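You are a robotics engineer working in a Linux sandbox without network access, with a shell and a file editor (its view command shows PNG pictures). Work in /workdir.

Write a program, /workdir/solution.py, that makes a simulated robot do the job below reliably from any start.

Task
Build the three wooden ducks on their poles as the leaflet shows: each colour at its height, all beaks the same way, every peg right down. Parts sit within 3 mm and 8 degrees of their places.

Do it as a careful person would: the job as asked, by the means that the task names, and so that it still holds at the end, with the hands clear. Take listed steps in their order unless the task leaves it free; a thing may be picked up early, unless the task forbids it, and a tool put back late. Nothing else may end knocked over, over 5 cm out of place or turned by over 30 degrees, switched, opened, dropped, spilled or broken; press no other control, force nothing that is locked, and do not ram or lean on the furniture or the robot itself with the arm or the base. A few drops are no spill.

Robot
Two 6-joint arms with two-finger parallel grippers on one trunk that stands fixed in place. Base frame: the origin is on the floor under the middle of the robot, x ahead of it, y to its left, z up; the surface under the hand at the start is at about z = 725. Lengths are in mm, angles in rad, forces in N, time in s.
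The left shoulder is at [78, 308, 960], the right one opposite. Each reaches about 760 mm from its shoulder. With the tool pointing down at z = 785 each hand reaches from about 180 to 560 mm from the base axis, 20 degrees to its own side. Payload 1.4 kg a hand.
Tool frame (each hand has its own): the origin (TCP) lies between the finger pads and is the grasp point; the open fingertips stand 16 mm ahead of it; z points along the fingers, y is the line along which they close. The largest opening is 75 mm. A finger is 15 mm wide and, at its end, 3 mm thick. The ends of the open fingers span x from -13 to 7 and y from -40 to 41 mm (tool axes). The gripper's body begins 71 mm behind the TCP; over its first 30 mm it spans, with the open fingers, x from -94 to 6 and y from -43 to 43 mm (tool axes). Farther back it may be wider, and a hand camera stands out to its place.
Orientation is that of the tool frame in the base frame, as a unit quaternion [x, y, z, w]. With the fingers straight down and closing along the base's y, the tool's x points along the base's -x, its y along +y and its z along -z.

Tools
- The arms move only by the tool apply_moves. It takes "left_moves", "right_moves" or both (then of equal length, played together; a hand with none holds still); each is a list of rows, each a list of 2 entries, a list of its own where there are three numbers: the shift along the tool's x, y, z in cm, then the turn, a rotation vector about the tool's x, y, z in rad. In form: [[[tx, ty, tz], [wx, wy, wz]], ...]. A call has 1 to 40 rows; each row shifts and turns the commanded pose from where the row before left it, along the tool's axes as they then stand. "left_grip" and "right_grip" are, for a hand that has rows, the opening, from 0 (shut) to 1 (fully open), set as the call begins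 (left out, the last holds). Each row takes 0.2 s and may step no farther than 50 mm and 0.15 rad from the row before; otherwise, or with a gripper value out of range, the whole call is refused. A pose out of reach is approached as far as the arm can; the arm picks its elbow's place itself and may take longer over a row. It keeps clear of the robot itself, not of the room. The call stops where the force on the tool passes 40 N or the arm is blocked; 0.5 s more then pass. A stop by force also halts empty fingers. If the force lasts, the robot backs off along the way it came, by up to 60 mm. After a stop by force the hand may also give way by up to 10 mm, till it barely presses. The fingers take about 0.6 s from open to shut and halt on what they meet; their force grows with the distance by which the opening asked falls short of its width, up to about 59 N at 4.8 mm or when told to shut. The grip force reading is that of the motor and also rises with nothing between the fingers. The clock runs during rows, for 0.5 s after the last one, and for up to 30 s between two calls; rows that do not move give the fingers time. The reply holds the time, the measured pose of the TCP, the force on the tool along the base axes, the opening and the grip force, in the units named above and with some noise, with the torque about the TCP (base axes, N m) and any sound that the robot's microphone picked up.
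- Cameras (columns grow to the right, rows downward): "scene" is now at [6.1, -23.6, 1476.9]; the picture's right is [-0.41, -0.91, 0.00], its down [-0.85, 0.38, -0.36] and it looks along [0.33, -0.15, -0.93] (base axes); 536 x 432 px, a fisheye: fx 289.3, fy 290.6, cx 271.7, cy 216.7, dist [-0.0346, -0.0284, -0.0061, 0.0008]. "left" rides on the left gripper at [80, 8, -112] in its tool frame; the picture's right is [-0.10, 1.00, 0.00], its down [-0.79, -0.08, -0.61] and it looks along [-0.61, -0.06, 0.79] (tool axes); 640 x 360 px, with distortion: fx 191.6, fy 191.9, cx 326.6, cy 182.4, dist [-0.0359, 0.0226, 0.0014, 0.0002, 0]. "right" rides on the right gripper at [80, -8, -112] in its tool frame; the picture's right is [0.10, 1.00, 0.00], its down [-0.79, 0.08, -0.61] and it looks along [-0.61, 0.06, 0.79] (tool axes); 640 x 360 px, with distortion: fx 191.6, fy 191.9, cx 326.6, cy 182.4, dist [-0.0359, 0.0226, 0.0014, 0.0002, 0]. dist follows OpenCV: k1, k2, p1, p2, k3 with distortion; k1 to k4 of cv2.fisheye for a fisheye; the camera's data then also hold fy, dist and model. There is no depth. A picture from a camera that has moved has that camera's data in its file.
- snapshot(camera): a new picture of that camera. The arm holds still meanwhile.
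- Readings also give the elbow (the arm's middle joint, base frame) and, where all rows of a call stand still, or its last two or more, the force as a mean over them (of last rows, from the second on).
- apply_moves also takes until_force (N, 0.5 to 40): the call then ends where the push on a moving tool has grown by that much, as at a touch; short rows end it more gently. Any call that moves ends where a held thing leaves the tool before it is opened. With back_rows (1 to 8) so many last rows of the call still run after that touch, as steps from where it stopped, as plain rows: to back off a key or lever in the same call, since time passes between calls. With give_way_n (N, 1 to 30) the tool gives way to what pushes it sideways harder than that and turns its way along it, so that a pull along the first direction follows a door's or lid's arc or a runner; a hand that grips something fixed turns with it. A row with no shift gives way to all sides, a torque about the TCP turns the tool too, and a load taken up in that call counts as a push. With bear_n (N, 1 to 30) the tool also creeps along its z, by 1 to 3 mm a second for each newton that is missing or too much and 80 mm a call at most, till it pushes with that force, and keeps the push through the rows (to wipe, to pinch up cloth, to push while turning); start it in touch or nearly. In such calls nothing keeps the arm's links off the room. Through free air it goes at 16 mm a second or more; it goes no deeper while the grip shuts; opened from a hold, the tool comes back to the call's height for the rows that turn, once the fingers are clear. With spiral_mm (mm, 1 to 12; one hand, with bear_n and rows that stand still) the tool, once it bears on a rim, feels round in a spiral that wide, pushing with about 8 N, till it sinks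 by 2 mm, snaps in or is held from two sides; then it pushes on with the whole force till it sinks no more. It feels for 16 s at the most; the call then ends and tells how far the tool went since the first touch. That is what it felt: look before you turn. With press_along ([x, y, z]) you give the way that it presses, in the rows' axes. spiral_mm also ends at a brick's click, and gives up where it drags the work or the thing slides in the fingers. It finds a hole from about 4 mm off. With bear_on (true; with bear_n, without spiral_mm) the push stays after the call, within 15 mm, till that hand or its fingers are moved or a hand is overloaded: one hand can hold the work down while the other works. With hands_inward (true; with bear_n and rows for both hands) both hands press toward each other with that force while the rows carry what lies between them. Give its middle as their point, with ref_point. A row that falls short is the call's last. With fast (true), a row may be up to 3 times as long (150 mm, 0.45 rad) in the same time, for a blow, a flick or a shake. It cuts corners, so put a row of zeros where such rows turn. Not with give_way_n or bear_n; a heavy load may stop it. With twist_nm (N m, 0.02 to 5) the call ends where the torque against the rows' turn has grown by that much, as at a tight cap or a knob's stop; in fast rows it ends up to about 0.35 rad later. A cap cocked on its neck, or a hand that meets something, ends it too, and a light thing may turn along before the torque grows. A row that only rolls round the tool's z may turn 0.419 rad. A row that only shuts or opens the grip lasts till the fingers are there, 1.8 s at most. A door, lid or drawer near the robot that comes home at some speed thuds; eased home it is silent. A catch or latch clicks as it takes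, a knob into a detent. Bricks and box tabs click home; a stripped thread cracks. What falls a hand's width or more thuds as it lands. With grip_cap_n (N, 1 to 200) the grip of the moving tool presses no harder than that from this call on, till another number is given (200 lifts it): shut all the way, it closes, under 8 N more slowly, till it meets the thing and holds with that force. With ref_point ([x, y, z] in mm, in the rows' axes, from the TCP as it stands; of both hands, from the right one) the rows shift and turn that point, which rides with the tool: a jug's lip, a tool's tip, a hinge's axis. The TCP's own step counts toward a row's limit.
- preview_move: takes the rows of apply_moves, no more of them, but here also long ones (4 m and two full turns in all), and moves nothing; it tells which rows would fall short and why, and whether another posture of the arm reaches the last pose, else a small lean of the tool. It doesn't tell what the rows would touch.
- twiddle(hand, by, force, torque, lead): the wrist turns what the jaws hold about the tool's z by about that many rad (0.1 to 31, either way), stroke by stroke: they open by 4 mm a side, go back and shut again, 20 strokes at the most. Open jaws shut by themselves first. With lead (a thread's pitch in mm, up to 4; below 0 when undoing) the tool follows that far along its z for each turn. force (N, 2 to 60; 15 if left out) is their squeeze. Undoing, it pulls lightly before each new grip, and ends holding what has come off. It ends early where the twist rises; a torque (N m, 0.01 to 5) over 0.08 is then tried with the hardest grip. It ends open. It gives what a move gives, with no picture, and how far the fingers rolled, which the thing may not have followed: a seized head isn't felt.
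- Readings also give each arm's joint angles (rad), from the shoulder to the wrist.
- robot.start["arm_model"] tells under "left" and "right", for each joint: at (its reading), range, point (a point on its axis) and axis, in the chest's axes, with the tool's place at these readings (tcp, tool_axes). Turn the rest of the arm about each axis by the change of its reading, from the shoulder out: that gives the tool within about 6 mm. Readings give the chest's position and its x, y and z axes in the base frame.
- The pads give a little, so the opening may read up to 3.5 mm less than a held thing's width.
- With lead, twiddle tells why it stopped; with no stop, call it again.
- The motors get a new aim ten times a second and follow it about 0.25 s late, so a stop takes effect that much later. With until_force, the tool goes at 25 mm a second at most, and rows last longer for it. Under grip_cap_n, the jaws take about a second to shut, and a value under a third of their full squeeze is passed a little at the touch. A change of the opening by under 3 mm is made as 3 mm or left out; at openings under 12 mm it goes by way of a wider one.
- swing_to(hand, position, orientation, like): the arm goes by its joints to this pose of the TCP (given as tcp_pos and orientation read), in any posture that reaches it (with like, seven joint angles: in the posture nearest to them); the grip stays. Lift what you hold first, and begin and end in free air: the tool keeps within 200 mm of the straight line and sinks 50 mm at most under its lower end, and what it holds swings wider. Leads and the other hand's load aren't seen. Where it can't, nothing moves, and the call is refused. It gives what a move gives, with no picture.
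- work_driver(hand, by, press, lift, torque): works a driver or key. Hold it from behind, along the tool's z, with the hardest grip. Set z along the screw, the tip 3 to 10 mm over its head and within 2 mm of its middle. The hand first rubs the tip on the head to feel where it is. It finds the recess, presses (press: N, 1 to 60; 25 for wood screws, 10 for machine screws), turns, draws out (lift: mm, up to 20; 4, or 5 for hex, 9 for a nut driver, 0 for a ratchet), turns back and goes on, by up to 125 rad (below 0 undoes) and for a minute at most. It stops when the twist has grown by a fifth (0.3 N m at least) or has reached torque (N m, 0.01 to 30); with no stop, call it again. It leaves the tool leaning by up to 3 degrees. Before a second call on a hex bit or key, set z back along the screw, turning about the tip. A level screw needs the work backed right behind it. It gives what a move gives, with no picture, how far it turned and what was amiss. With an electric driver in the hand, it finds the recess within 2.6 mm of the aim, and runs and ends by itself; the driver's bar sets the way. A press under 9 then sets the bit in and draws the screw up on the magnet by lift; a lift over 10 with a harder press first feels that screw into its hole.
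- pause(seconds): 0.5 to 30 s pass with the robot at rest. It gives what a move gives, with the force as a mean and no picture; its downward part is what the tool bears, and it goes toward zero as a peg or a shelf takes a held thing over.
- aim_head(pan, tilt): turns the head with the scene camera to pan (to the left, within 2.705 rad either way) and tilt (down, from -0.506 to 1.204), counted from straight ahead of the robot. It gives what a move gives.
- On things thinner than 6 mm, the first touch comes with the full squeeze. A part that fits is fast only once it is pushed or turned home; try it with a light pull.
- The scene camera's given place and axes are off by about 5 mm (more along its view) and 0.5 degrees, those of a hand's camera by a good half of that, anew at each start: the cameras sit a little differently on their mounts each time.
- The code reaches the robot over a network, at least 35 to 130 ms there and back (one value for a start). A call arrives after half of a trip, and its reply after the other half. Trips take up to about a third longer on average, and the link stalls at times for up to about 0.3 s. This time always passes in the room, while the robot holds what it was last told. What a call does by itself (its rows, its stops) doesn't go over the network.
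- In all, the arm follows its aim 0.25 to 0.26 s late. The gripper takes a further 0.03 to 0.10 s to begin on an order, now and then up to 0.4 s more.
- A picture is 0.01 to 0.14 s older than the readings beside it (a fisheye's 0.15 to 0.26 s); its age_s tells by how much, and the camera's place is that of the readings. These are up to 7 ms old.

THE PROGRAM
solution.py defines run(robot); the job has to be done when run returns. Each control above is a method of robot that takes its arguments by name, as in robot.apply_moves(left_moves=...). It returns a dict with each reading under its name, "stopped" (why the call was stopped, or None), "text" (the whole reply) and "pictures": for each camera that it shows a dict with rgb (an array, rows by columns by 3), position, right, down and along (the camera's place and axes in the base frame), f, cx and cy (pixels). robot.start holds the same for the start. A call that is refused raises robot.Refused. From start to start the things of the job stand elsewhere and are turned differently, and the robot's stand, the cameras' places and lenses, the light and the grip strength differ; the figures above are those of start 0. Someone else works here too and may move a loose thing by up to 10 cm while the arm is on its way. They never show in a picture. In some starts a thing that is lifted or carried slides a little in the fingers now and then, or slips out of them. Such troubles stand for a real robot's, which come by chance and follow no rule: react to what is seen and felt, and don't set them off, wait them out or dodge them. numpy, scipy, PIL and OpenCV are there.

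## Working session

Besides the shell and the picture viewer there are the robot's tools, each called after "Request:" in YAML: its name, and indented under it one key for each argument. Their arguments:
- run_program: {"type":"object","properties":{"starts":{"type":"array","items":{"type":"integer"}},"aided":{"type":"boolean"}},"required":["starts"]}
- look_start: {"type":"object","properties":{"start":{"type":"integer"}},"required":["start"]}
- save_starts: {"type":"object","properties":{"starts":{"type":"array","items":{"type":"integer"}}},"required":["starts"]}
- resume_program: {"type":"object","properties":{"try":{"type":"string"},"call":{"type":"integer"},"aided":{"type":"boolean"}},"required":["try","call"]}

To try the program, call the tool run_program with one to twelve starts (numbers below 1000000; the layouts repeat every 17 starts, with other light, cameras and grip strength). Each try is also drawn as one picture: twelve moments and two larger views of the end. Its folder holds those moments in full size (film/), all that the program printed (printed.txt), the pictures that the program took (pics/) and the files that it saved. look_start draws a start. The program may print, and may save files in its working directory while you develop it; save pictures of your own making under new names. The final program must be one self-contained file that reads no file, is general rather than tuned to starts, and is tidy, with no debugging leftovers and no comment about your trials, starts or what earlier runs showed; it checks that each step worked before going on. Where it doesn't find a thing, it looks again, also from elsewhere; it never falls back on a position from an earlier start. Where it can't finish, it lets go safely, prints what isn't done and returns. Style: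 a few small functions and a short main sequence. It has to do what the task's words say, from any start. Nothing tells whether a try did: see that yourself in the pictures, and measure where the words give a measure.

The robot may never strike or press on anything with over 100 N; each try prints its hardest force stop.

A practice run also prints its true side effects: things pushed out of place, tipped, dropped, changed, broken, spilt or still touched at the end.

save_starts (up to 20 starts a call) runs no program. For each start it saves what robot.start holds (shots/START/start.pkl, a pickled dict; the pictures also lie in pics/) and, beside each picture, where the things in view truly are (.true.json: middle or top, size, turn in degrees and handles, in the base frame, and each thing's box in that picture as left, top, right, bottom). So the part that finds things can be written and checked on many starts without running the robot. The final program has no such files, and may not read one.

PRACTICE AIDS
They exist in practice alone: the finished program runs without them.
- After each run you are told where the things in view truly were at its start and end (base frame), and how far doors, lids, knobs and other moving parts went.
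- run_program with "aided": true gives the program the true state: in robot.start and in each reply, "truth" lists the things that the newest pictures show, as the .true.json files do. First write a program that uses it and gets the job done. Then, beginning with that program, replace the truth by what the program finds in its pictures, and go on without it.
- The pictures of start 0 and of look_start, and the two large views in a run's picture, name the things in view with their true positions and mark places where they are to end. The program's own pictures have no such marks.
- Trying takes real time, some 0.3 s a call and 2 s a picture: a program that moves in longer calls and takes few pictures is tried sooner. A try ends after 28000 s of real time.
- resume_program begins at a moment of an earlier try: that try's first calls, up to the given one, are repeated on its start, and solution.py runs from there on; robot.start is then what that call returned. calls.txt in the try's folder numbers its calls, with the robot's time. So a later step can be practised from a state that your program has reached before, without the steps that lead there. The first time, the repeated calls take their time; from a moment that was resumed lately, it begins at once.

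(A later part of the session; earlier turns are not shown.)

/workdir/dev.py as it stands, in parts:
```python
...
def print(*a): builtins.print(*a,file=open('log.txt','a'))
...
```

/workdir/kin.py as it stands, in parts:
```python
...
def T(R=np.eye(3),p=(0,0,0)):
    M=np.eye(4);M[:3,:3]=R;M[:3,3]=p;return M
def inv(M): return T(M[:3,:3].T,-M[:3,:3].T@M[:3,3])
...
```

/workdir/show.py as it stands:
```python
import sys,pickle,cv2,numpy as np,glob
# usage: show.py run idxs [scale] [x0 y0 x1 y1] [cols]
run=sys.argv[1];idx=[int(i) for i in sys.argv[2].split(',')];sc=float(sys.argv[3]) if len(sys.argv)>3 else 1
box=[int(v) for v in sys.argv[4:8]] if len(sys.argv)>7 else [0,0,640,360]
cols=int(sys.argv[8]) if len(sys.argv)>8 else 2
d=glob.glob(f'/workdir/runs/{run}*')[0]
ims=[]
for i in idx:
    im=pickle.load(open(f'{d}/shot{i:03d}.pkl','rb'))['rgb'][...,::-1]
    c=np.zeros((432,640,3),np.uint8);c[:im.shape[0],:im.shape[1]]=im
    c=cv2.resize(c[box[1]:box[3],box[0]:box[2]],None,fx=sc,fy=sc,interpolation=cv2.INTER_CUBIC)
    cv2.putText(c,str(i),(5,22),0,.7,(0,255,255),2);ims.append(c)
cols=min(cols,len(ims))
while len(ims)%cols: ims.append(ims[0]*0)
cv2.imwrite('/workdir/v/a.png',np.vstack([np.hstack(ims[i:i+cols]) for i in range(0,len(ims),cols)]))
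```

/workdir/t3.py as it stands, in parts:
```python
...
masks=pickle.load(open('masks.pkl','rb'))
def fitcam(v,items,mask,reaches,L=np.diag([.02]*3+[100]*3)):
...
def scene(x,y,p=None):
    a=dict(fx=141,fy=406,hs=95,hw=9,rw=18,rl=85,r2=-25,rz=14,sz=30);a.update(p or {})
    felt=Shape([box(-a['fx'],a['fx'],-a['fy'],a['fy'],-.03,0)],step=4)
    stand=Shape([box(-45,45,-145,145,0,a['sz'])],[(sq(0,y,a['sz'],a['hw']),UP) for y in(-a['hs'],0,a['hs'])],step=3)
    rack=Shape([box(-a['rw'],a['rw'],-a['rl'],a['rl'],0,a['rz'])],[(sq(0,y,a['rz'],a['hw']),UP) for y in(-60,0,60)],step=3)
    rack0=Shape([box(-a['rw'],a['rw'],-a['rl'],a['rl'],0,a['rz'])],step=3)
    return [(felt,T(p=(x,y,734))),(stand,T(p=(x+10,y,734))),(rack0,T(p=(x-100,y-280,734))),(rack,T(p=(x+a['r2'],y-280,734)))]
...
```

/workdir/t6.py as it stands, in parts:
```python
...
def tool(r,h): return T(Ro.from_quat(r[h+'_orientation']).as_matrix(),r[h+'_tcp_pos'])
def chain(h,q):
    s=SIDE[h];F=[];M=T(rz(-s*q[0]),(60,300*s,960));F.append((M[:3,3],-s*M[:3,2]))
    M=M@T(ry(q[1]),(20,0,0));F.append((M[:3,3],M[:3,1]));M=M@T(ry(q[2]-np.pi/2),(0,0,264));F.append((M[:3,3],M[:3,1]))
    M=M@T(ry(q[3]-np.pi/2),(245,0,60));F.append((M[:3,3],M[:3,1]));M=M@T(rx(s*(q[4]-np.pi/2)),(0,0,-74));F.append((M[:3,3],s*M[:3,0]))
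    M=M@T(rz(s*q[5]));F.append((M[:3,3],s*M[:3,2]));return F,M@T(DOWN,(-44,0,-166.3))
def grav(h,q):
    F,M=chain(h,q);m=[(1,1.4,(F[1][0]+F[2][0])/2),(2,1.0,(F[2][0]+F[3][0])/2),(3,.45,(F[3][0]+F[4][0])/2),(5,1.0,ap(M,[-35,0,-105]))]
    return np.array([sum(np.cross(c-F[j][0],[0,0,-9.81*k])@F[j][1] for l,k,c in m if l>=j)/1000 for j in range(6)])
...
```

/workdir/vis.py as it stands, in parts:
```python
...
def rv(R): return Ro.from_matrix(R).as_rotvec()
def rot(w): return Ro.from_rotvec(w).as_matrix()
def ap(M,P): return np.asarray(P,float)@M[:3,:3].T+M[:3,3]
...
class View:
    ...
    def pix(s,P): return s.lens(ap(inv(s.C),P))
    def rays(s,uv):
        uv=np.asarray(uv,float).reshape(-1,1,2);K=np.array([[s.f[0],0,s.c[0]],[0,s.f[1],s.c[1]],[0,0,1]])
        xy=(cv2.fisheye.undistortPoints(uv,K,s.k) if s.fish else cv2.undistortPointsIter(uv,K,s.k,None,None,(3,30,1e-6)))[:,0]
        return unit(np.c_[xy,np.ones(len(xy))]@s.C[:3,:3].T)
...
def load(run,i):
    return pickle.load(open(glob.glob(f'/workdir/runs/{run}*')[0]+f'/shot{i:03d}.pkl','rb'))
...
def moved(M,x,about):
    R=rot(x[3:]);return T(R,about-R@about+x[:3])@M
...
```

Request:
run_program:
  starts: [2,12]
  aided: true

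```text
start 2: the program ran to its end; ended at 101 s after 75 calls; force stops 0; side effects: none; picture: runs/008_start2/film.png
truly, at the start (base frame, mm): short pole middle [450.0, -245.0, 783.0], turned -90.0 degrees; red duck body middle [382.0, 79.0, 736.0], turned 90.0 degrees; duck neck middle [447.0, -114.0, 762.0], turned 158.0 degrees; duck head middle [456.0, 356.0, 743.0], turned -112.0 degrees; long pole middle [450.0, -305.0, 813.0], turned -90.0 degrees; yellow duck body middle [389.0, 218.0, 741.0], turned 96.0 degrees; duck neck middle [465.0, -361.0, 762.0], turned 18.0 degrees; duck head middle [387.0, 434.0, 738.0], turned 13.0 degrees; middle pole middle [450.0, -185.0, 798.0], turned -90.0 degrees; blue duck body middle [586.0, 286.0, 750.0], turned 3.0 degrees; duck neck middle [493.0, -212.0, 762.0], turned 146.0 degrees; duck head middle [395.0, 345.0, 734.0], turned -105.0 degrees; walnut stand middle [560.0, 35.0, 749.0], turned -90.0 degrees; duck kit board middle [550.0, 35.0, 736.0], turned -90.0 degrees
truly, at the end (base frame, mm): short pole middle [450.0, -245.0, 783.0], turned -90.0 degrees; red duck body middle [382.0, 79.0, 736.0], turned 90.0 degrees; duck neck middle [447.0, -114.0, 762.0], turned 158.0 degrees; duck head middle [456.0, 356.0, 743.0], turned -112.0 degrees; long pole middle [450.0, -305.0, 813.0], turned -90.0 degrees; yellow duck body middle [389.0, 218.0, 741.0], turned 96.0 degrees; duck neck middle [465.0, -361.0, 762.0], turned 18.0 degrees; duck head middle [387.0, 434.0, 738.0], turned 13.0 degrees; middle pole middle [450.0, -185.0, 798.0], turned -90.0 degrees; blue duck body middle [586.0, 286.0, 750.0], turned 3.0 degrees; duck neck middle [493.0, -212.0, 762.0], turned 146.0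 degrees; duck head middle [395.0, 345.0, 734.0], turned -105.0 degrees; duck kit board middle [550.0, 35.0, 736.0], turned -90.0 degrees; walnut stand middle [560.0, 35.0, 749.0], turned -90.0 degrees

start 12: the program ran to its end; ended at 161 s after 117 calls; force stops 0; side effects: none; picture: runs/008_start12/film.png
truly, at the start (base frame, mm): short pole middle [400.0, -395.0, 783.0], turned -90.0 degrees; red duck body middle [376.0, 88.0, 750.0], turned 68.0 degrees; duck neck middle [437.0, -302.0, 762.0], turned -169.0 degrees; duck head middle [332.0, 180.0, 734.0], turned -61.0 degrees; long pole middle [400.0, -455.0, 813.0], turned -90.0 degrees; yellow duck body middle [341.0, -156.0, 746.0], turned 149.0 degrees; duck neck middle [460.0, -507.0, 762.0], turned -83.0 degrees; duck head middle [464.0, 317.0, 734.0], turned -17.0 degrees; middle pole middle [400.0, -335.0, 798.0], turned -90.0 degrees; blue duck body middle [358.0, -6.0, 750.0], turned 155.0 degrees; duck neck middle [525.0, -404.0, 762.0], turned 85.0 degrees; duck head middle [398.0, -83.0, 743.0], turned 152.0 degrees; walnut stand middle [510.0, -115.0, 749.0], turned -90.0 degrees; duck kit board middle [500.0, -115.0, 736.0], turned -90.0 degrees
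truly, at the end (base frame, mm): short pole middle [400.0, -395.0, 783.0], turned -90.0 degrees; red duck body middle [376.0, 88.0, 750.0], turned 68.0 degrees; duck neck middle [437.0, -302.0, 762.0], turned -169.0 degrees; duck head middle [332.0, 180.0, 734.0], turned -61.0 degrees; long pole middle [400.0, -455.0, 813.0], turned -90.0 degrees; yellow duck body middle [341.0, -156.0, 746.0], turned 149.0 degrees; duck head middle [464.0, 317.0, 734.0], turned -17.0 degrees; middle pole middle [400.0, -335.0, 798.0], turned -90.0 degrees; blue duck body middle [358.0, -6.0, 750.0], turned 155.0 degrees; duck neck middle [525.0, -404.0, 762.0], turned 85.0 degrees; duck head middle [398.0, -83.0, 743.0], turned 152.0 degrees; walnut stand middle [510.0, -115.0, 749.0], turned -90.0 degrees; duck kit board middle [500.0, -115.0, 736.0], turned -90.0 degrees
```

```bash
cd /workdir; cat runs/008*/log.txt; python3 show.py 008_start2 7,8,9,10,11,12,13,14,15,16,17,20 1.5 160 0 500 230 3
```

```text
cat: 'runs/008*/log.txt': No such file or directory
```

View /workdir/v/a.png

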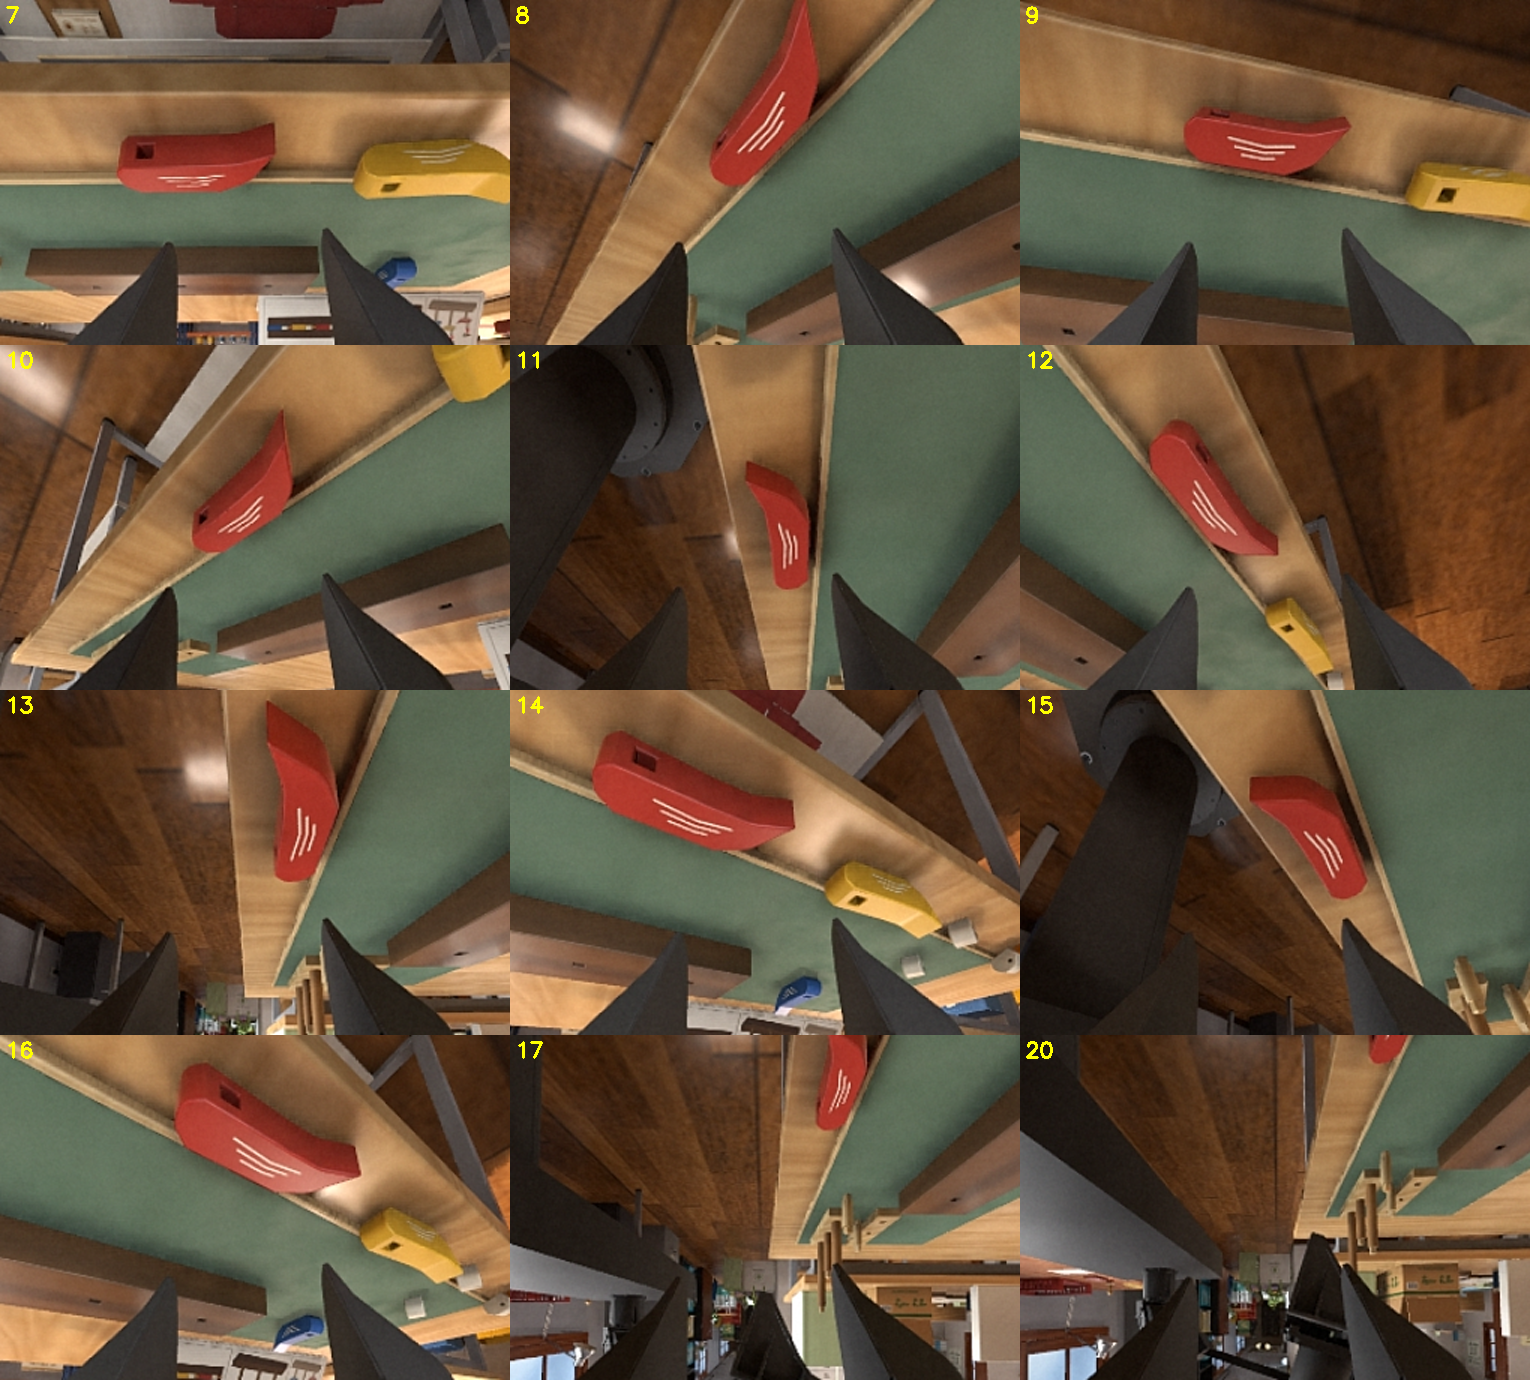

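```bash
cd /workdir; cat > t8.py <<'E'
from t3 import *
from t6 import chain,tool
P0=dict(hs=97.2,hw=8.7,rz=13.6,sz=29.5)
def calib(run,xy,idx,h,extra=()):
    items=scene(*xy,P0)+list(extra);mask=cv2.dilate(masks['006_start8',h].astype(np.uint8),np.ones((15,15)))>0
    V=[View(load(run,i)) for i in idx];V=[v for v in V if v.p['cam']==h]
    X=inv(tool(V[0].p['read'],h))@V[0].given
    sig=np.r_[[.04]*6,[4]*3,[.008]*3,[8]*3,[.015]*3];x=np.zeros(18);S=np.diag(sig**2);o=np.array([60,300*SIDE[h],960])
    def pred(v,x):
        q=ik(h,v.given@inv(X))[0];F,M=chain(h,q+x[:6]);P=moved(M@X@T(rot(x[9:12]),x[6:9]),x[12:],o);c=P[:3,3]
        J=np.zeros((6,18));J[:,:6]=np.array([np.r_[np.cross(a,c-p),a] for p,a in F]).T
        J[:3,6:9]=J[3:,9:12]=P[:3,:3];J[:,12:]=np.eye(6);J[:3,15:]=np.cross(np.eye(3),c-o).T
        return P,J
    slop=np.diag([1.]*3+[.003]*3)**2
    for p in range(3):
        for v in V:
            P,J=pred(v,x);v.prior=P;v.C=P.copy();cov=J@S@J.T+slop;L=np.linalg.inv(cov)
            v.s=fitcam(v,items,mask,[30,20,12,8,5,3,2,2] if np.trace(cov[:3,:3])>30 else [8,5,3,2,2],L)
            if p<2 and v.s[0]>.75:
                Hm=(v.H-L)*.3+1e-9*L;e=np.r_[v.C[:3,3]-P[:3,3],rv(v.C[:3,:3]@P[:3,:3].T)]
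                K=S@J.T@np.linalg.inv(J@S@J.T+slop+np.linalg.inv(Hm));x=x+K@e;S=S-K@J@S
    print(run,h,[round(float(v.s[0]),2) for v in V],x[6:9])
    for v in V: v.mask=mask
    return V
def rect(v,M,x0,x1,y0,y1,s):
    Y,X=np.meshgrid(np.arange(y1,y0,-1/s),np.arange(x0,x1,1/s),indexing='ij')
    uv=v.pix(ap(M,np.stack([X,Y,X*0],-1)))
    return cv2.remap(v.rgb,uv.astype(np.float32),None,cv2.INTER_CUBIC)[...,::-1].copy()
def grid(im,x0,x1,y0,y1,s,g=5):
    for x in range(x0,x1,g):
        for y in range(y0,y1,g): cv2.circle(im,(int((x-x0)*s),int((y1-y)*s)),3 if x==0 or y==0 else 1,(255,255,0),-1)
    return im
if __name__=='__main__':
    V=calib('008_start2',(550,35),[1,6]+list(range(7,17)),'left')
    V2=calib('008_start12',(500,-115),[1,6]+list(range(7,27)),'left')
    pickle.dump((V,V2),open('views8.pkl','wb'))
    M=T(rz(-np.pi/2)@np.diag([1,-1,-1]),(382,79,747))
    a=[grid(rect(V[k],M,-50,50,-25,25,8),-50,50,-25,25,8) for k in(3,4,9,11)]
    M=T(rz(np.radians(-61)),(332,180,743))
    b=[grid(rect(V2[k],M,-25,25,-20,20,8),-25,25,-20,20,8) for k in range(2,10)]
    cv2.imwrite('v/a.png',np.vstack([np.hstack(a[:2]),np.hstack(a[2:]),np.hstack(b[:4]),np.hstack(b[4:])]))
E
python3 t8.py
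```

```text
008_start2 left [0.98, 0.97, 0.84, 0.97, 0.94, 0.92, 0.94, 0.94, 0.94, 0.87, 0.88, 0.87] [ 1.192 -1.185  4.494]
008_start12 left [0.95, 0.98, 0.9, 0.97, 0.96, 0.98, 0.97, 1.0, 0.91, 0.9, 0.91, 0.93, 1.0, 0.91, 0.9, 1.0, 0.95, 1.0, 1.0, 1.0, 1.0, 1.0] [-1.727 -1.403 -9.304]
```

View /workdir/v/a.png

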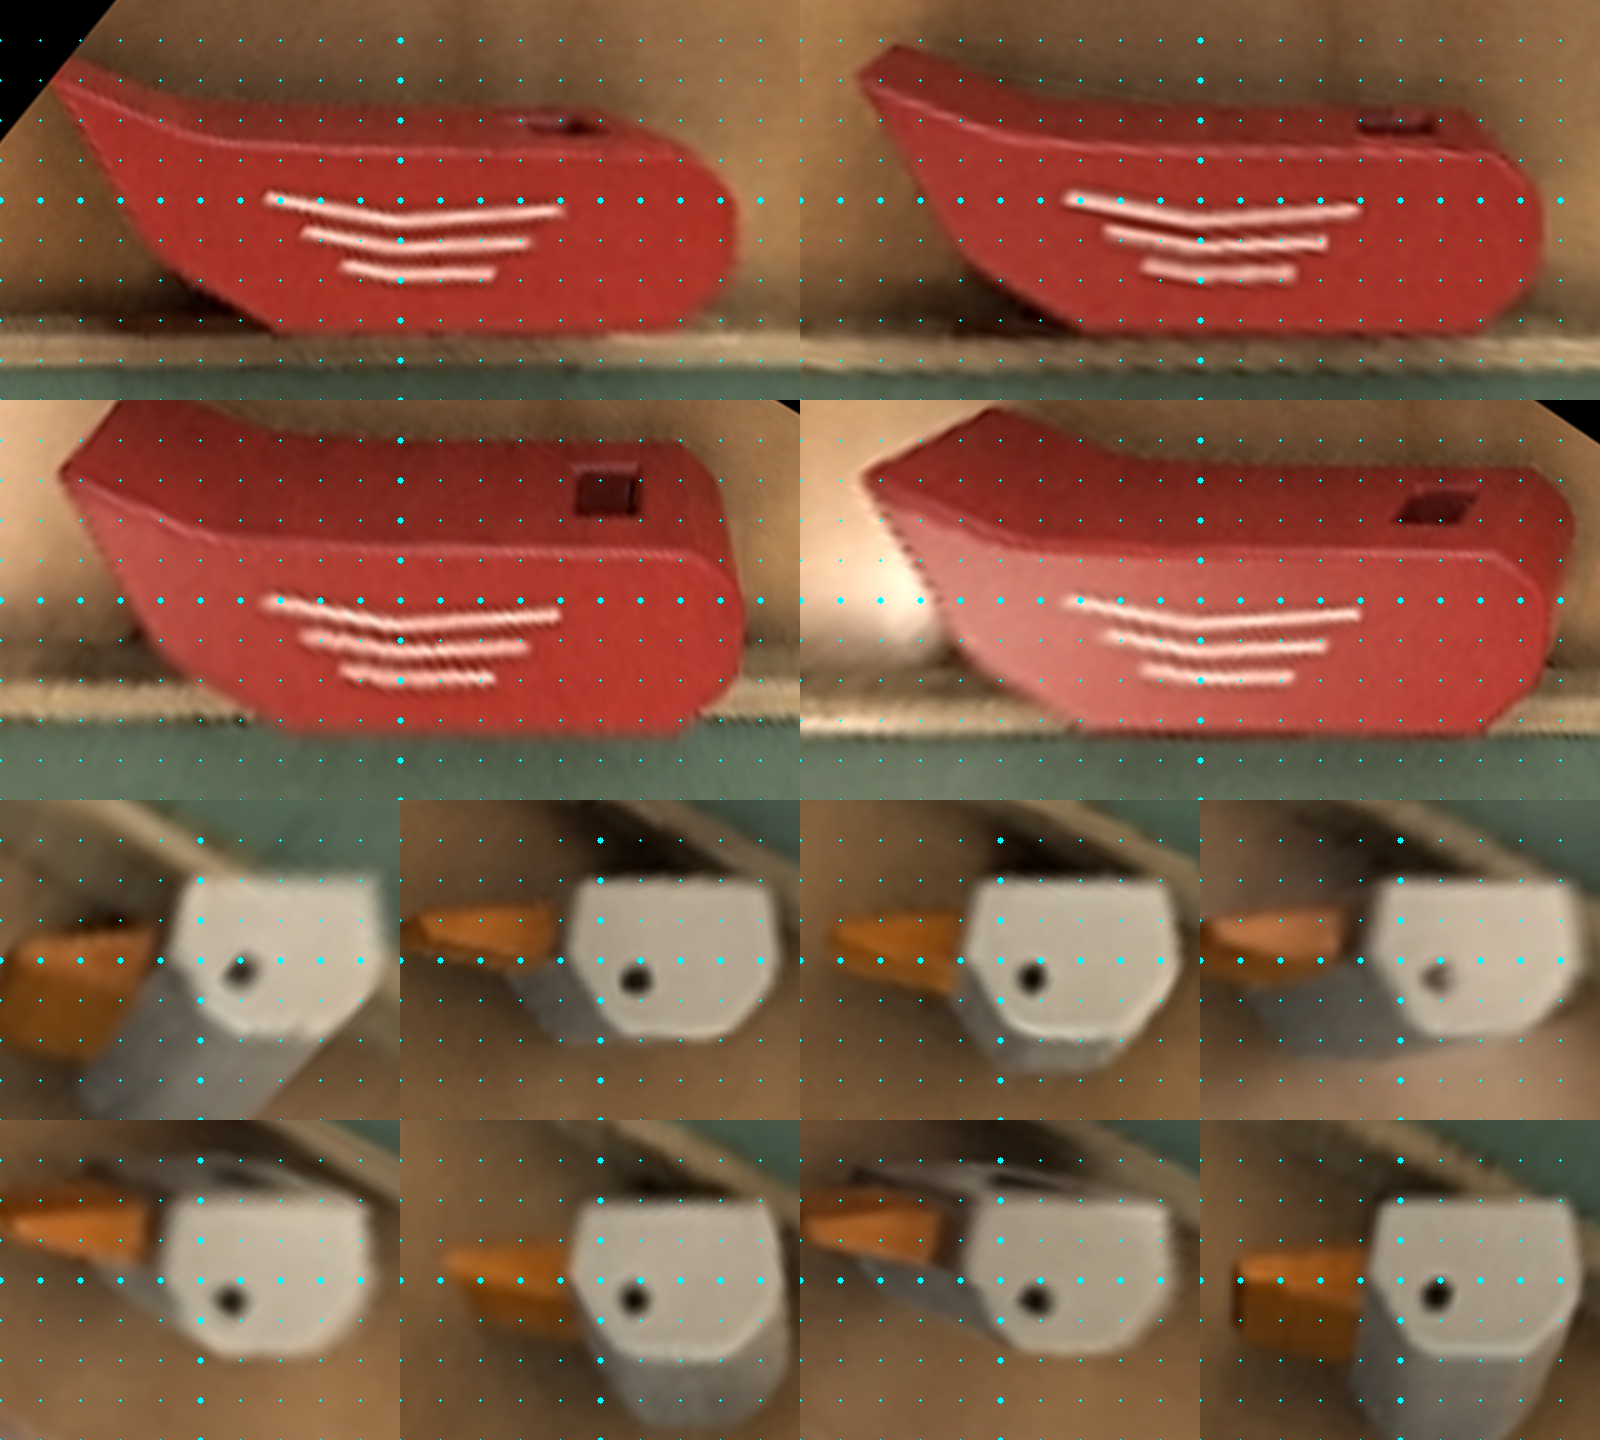

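```bash
cd /workdir; cat > t9.py <<'E'
from vis import *
def crop(run,i,b,s,gam=.55):
    im=load(run,i)['rgb'][b[1]:b[3],b[0]:b[2],::-1];im=(255*(im/255.)**gam).astype(np.uint8)
    return cv2.resize(im,None,fx=s,fy=s,interpolation=cv2.INTER_CUBIC)
a=[crop('008_start2',i,(180,140,480,320),2.6) for i in(1,3,5)]
b=[crop('008_start2',i,(180,140,480,320),2.6) for i in(17,20)]+[crop('008_start2',26,(220,130,420,250),3.9)]
cv2.imwrite('v/a.png',np.hstack([np.vstack(a),np.vstack(b)]))
E
python3 t9.py
```

```text
(no output)
```

View /workdir/v/a.png

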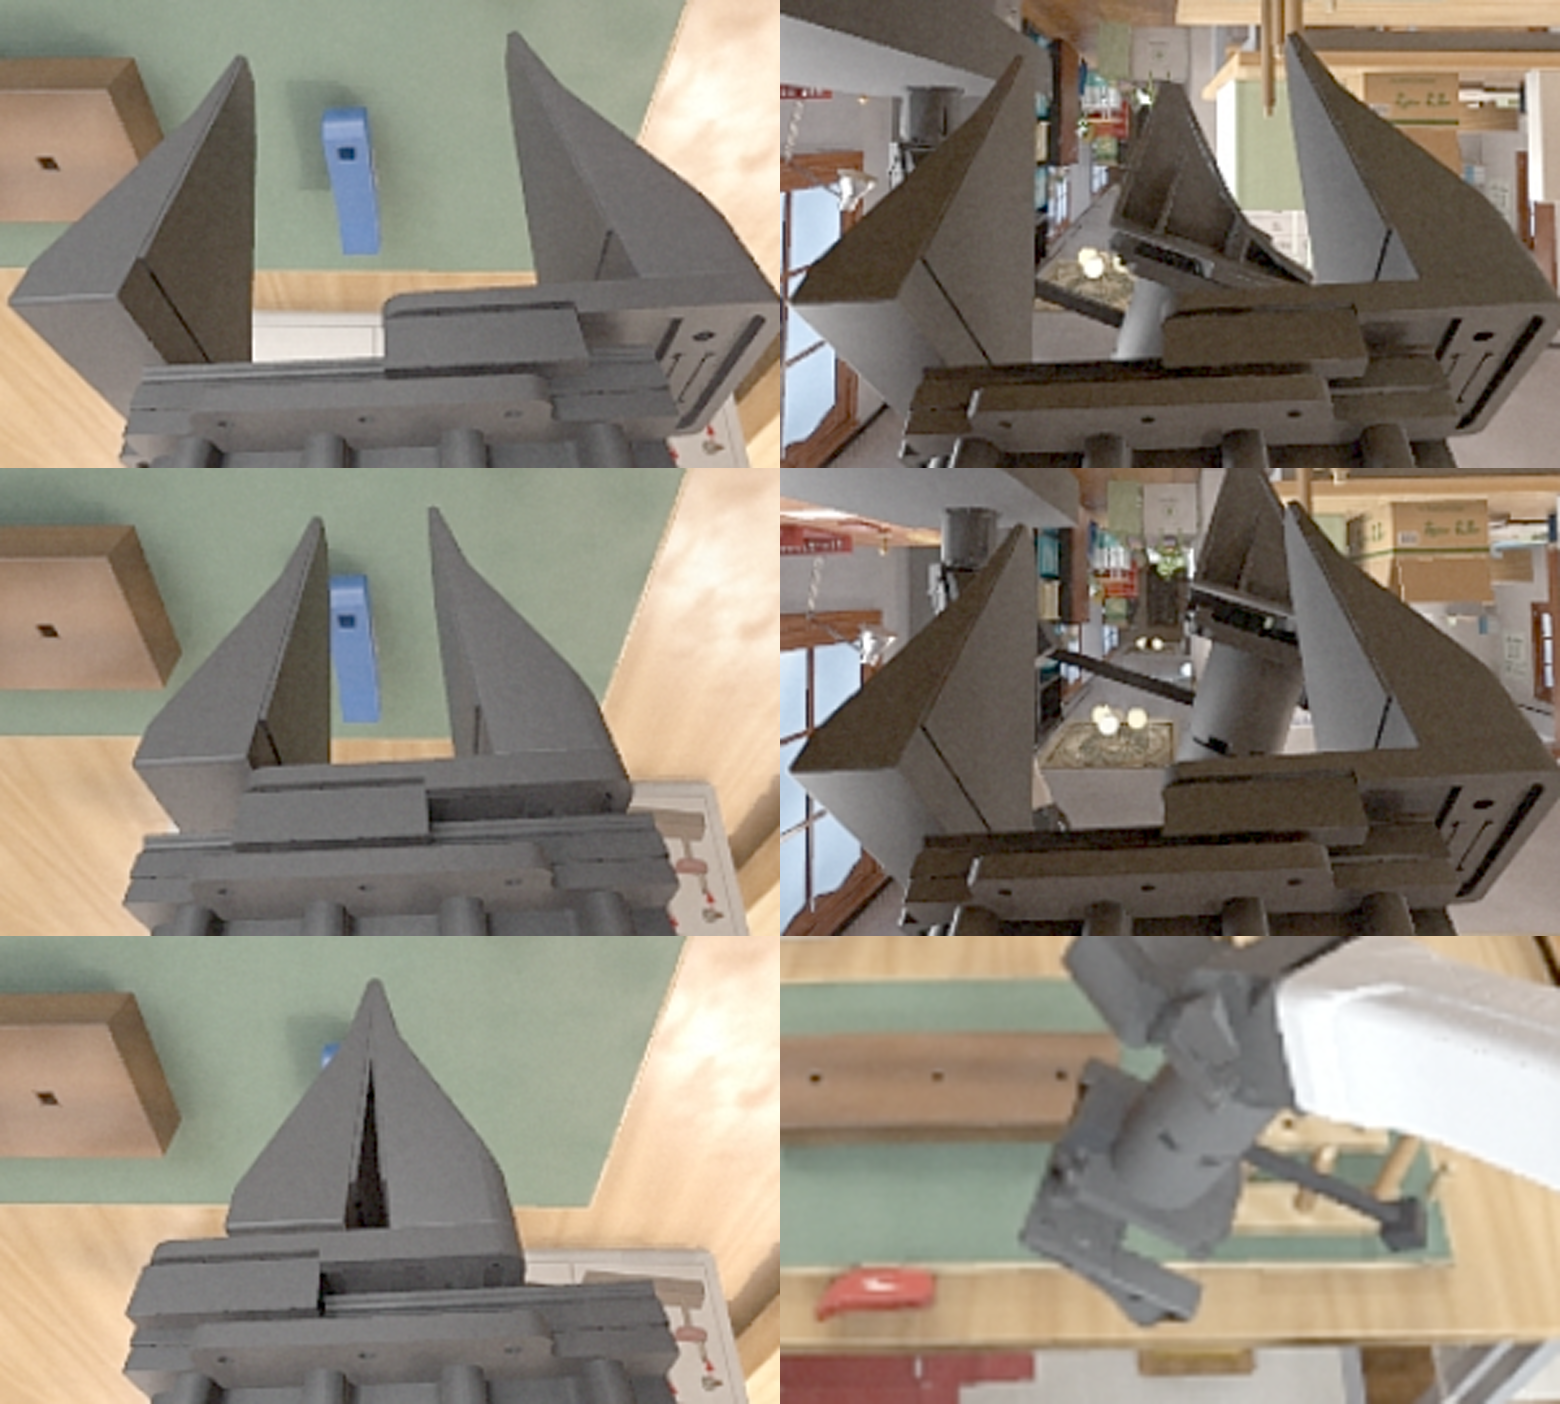

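```bash
cd /workdir; cat > t10.py <<'E'
from vis import *
from t6 import tool
from scipy.optimize import least_squares
V=[View(load('008_start2',i)) for i in(1,3,5)];W=[v.p['read']['left_width'] for v in V];print(W)
X=inv(tool(V[0].p['read'],'left'))@V[0].given@T(p=(1.2,-1.2,4.5))
for v in V:v.C=X
print(X)
pts={'Ltip':(-1,[(242,56),(319,50),(372,44)]),'Lbo':(-1,[(10,301),(134,294),(228,291)]),'Lbi':(-1,[(121,296),(240,294),(345,290)]),'Lk':(-1,[(28,268),(147,262),(233,256)]),
'Rtip':(1,[(514,32),(434,40),(378,44)]),'Rk1':(1,[(545,75),(462,88),(398,96)]),'Rk2':(1,[(735,220),(600,237),(503,244)]),'Rbo':(1,[(779,305),(630,317),(523,319)]),'Rbi':(1,[(640,278),(494,287),(390,291)])}
for k,(s,L) in pts.items():
    U=(np.array(L)+.5)/2.6-.5+(180,140)
    r=least_squares(lambda p:np.concatenate([v.pix(p+(0,s*w/2,0))-u for v,w,u in zip(V,W,U)]),[0,0,0]);print(k,r.x,abs(r.fun).max().round(2))
def onplane(v,u,ax,val):
    d=v.rays((np.array(u)+.5)/2.6-.5+(180,140))[0];c=v.C[:3,3];return c+d*(val-c[ax])/d[ax]
for u in[(252,80),(254,150),(253,250),(251,355)]: print('back edge L',onplane(V[0],u,1,-37.5))
for u in[(507,50),(516,130),(528,210),(538,280)]: print('back edge R',onplane(V[0],u,1,37.5))
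for u in[(140,368),(660,355),(385,300),(390,370),(590,360),(125,455),(690,440),(779,330),(680,432)]: print(u,onplane(V[0],u,0,5))
E
python3 t10.py
```

```text
[75.0, 30.0, 0.0]
[[  -0.096   -0.786   -0.61    78.114]
 [   0.995   -0.076   -0.058    8.256]
 [  -0.001   -0.613    0.79  -107.44 ]
 [   0.       0.       0.       1.   ]]
Ltip [ 7.563 -1.333 14.717] 0.29
Lbo [  8.87  -23.794 -61.766] 1.3
Lbi [  7.532  -5.388 -61.61 ] 3.41
Lk [  8.896 -24.319 -55.312] 0.61
Rtip [ 8.322  0.702 13.521] 0.51
Rk1 [ 3.234  5.738 -2.886] 2.0
Rk2 [  9.175  22.058 -55.616] 2.16
Rbo [  5.267  23.125 -67.505] 1.57
Rbi [  9.664   3.238 -64.225] 1.32
back edge L [  0.056 -37.5    13.302]
back edge L [-14.167 -37.5    -1.501]
back edge L [-30.664 -37.5   -23.759]
back edge L [-45.455 -37.5   -45.301]
back edge R [ 0.091 37.5   18.119]
back edge R [-15.907  37.5     0.821]
back edge R [-27.929  37.5   -18.294]
back edge R [-37.806  37.5   -33.204]
(140, 368) [  5.    -35.921 -71.945]
(660, 355) [  5.     40.597 -73.606]
(385, 300) [  5.      1.712 -62.63 ]
(390, 370) [  5.      2.375 -73.808]
(590, 360) [  5.     30.807 -73.799]
(125, 455) [  5.    -33.434 -83.459]
(690, 440) [  5.     39.693 -84.085]
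(779, 330) [  5.     58.416 -70.896]
(680, 432) [  5.     38.91  -83.183]
```

```bash
cd /workdir; cat > t11.py <<'E'
from t6 import *
import re
def recs(f):
    f=open(f,'rb')
    while True:
        try: yield pickle.load(f)
        except EOFError: return
for run in('008_start2','008_start12'):
    R=[r for r in recs(f'runs/{run}/rec.pkl') if r[0]=='left']
    E=[];TA=[];Q=[];G=[]
    for h,qc,r in R:
        q=np.delete(r[h+'_joint angles'],2);F,M=chain(h,q);J=np.array([np.r_[np.cross(a,M[:3,3]-p)/1000,a] for p,a in F]).T
        TA.append(J.T@np.r_[r[h+'_ft_force'],r[h+'_ft_torque']]);E.append(qc-q);Q.append(q);G.append(grav(h,q))
    E=np.array(E);TA=np.array(TA);Q=np.array(Q);G=np.array(G);dQ=np.diff(Q,axis=0,prepend=Q[:1])
    for j in range(6):
        c=np.polyfit(E[:,j],TA[:,j],1);m=abs(dQ[:,j])>.04
        A=np.c_[np.sign(dQ[m,j]),np.sign(dQ[m,j])*abs(G[m,j]),np.ones(m.sum())];k=np.linalg.lstsq(A,E[m,j],rcond=None)[0]
        print(j,'kp',c.round(2),'res',(TA[:,j]-np.polyval(c,E[:,j])).std().round(3),'fric',k*1000,'res',(E[m,j]-A@k).std().round(4),'mean',(abs(E[m,j]).mean()).round(4),'grav',abs(G[:,j]).mean().round(1))
E
python3 t11.py
```

```text
0 kp [-39.25  -0.02] res 0.342 fric [4.079 0.    0.071] res 0.0012 mean 0.0041 grav 0.0
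1 kp [-16.17   0.2 ] res 0.687 fric [4.782 0.909 1.851] res 0.0026 mean 0.0117 grav 7.8
2 kp [-113.34   -0.15] res 0.925 fric [-5.782  3.173 -3.489] res 0.0042 mean 0.0092 grav 4.6
3 kp [15.2   0.18] res 0.899 fric [5.222 6.143 2.376] res 0.0046 mean 0.0077 grav 0.3
4 kp [-1.62  0.  ] res 0.148 fric [ 6.769 16.283  0.266] res 0.002 mean 0.0088 grav 0.1
5 kp [-10.38  -0.02] res 0.115 fric [    9.218 -1134.559    -0.383] res 0.0033 mean 0.0086 grav 0.0
0 kp [-40.32  -0.06] res 0.281 fric [ 4.28   0.    -0.302] res 0.0027 mean 0.0043 grav 0.0
1 kp [-19.23   0.14] res 0.582 fric [3.579 1.01  1.574] res 0.0036 mean 0.0108 grav 7.2
2 kp [-66.09  -0.07] res 0.816 fric [ 2.322  1.661 -1.815] res 0.0052 mean 0.0099 grav 4.4
3 kp [18.67  0.06] res 0.694 fric [7.695 3.191 0.602] res 0.004 mean 0.0084 grav 0.2
4 kp [-2.65  0.01] res 0.151 fric [ 6.132  8.173 -0.081] res 0.0023 mean 0.0071 grav 0.1
5 kp [-13.03   0.  ] res 0.106 fric [   5.962 1042.09     0.941] res 0.003 mean 0.0068 grav 0.0
```

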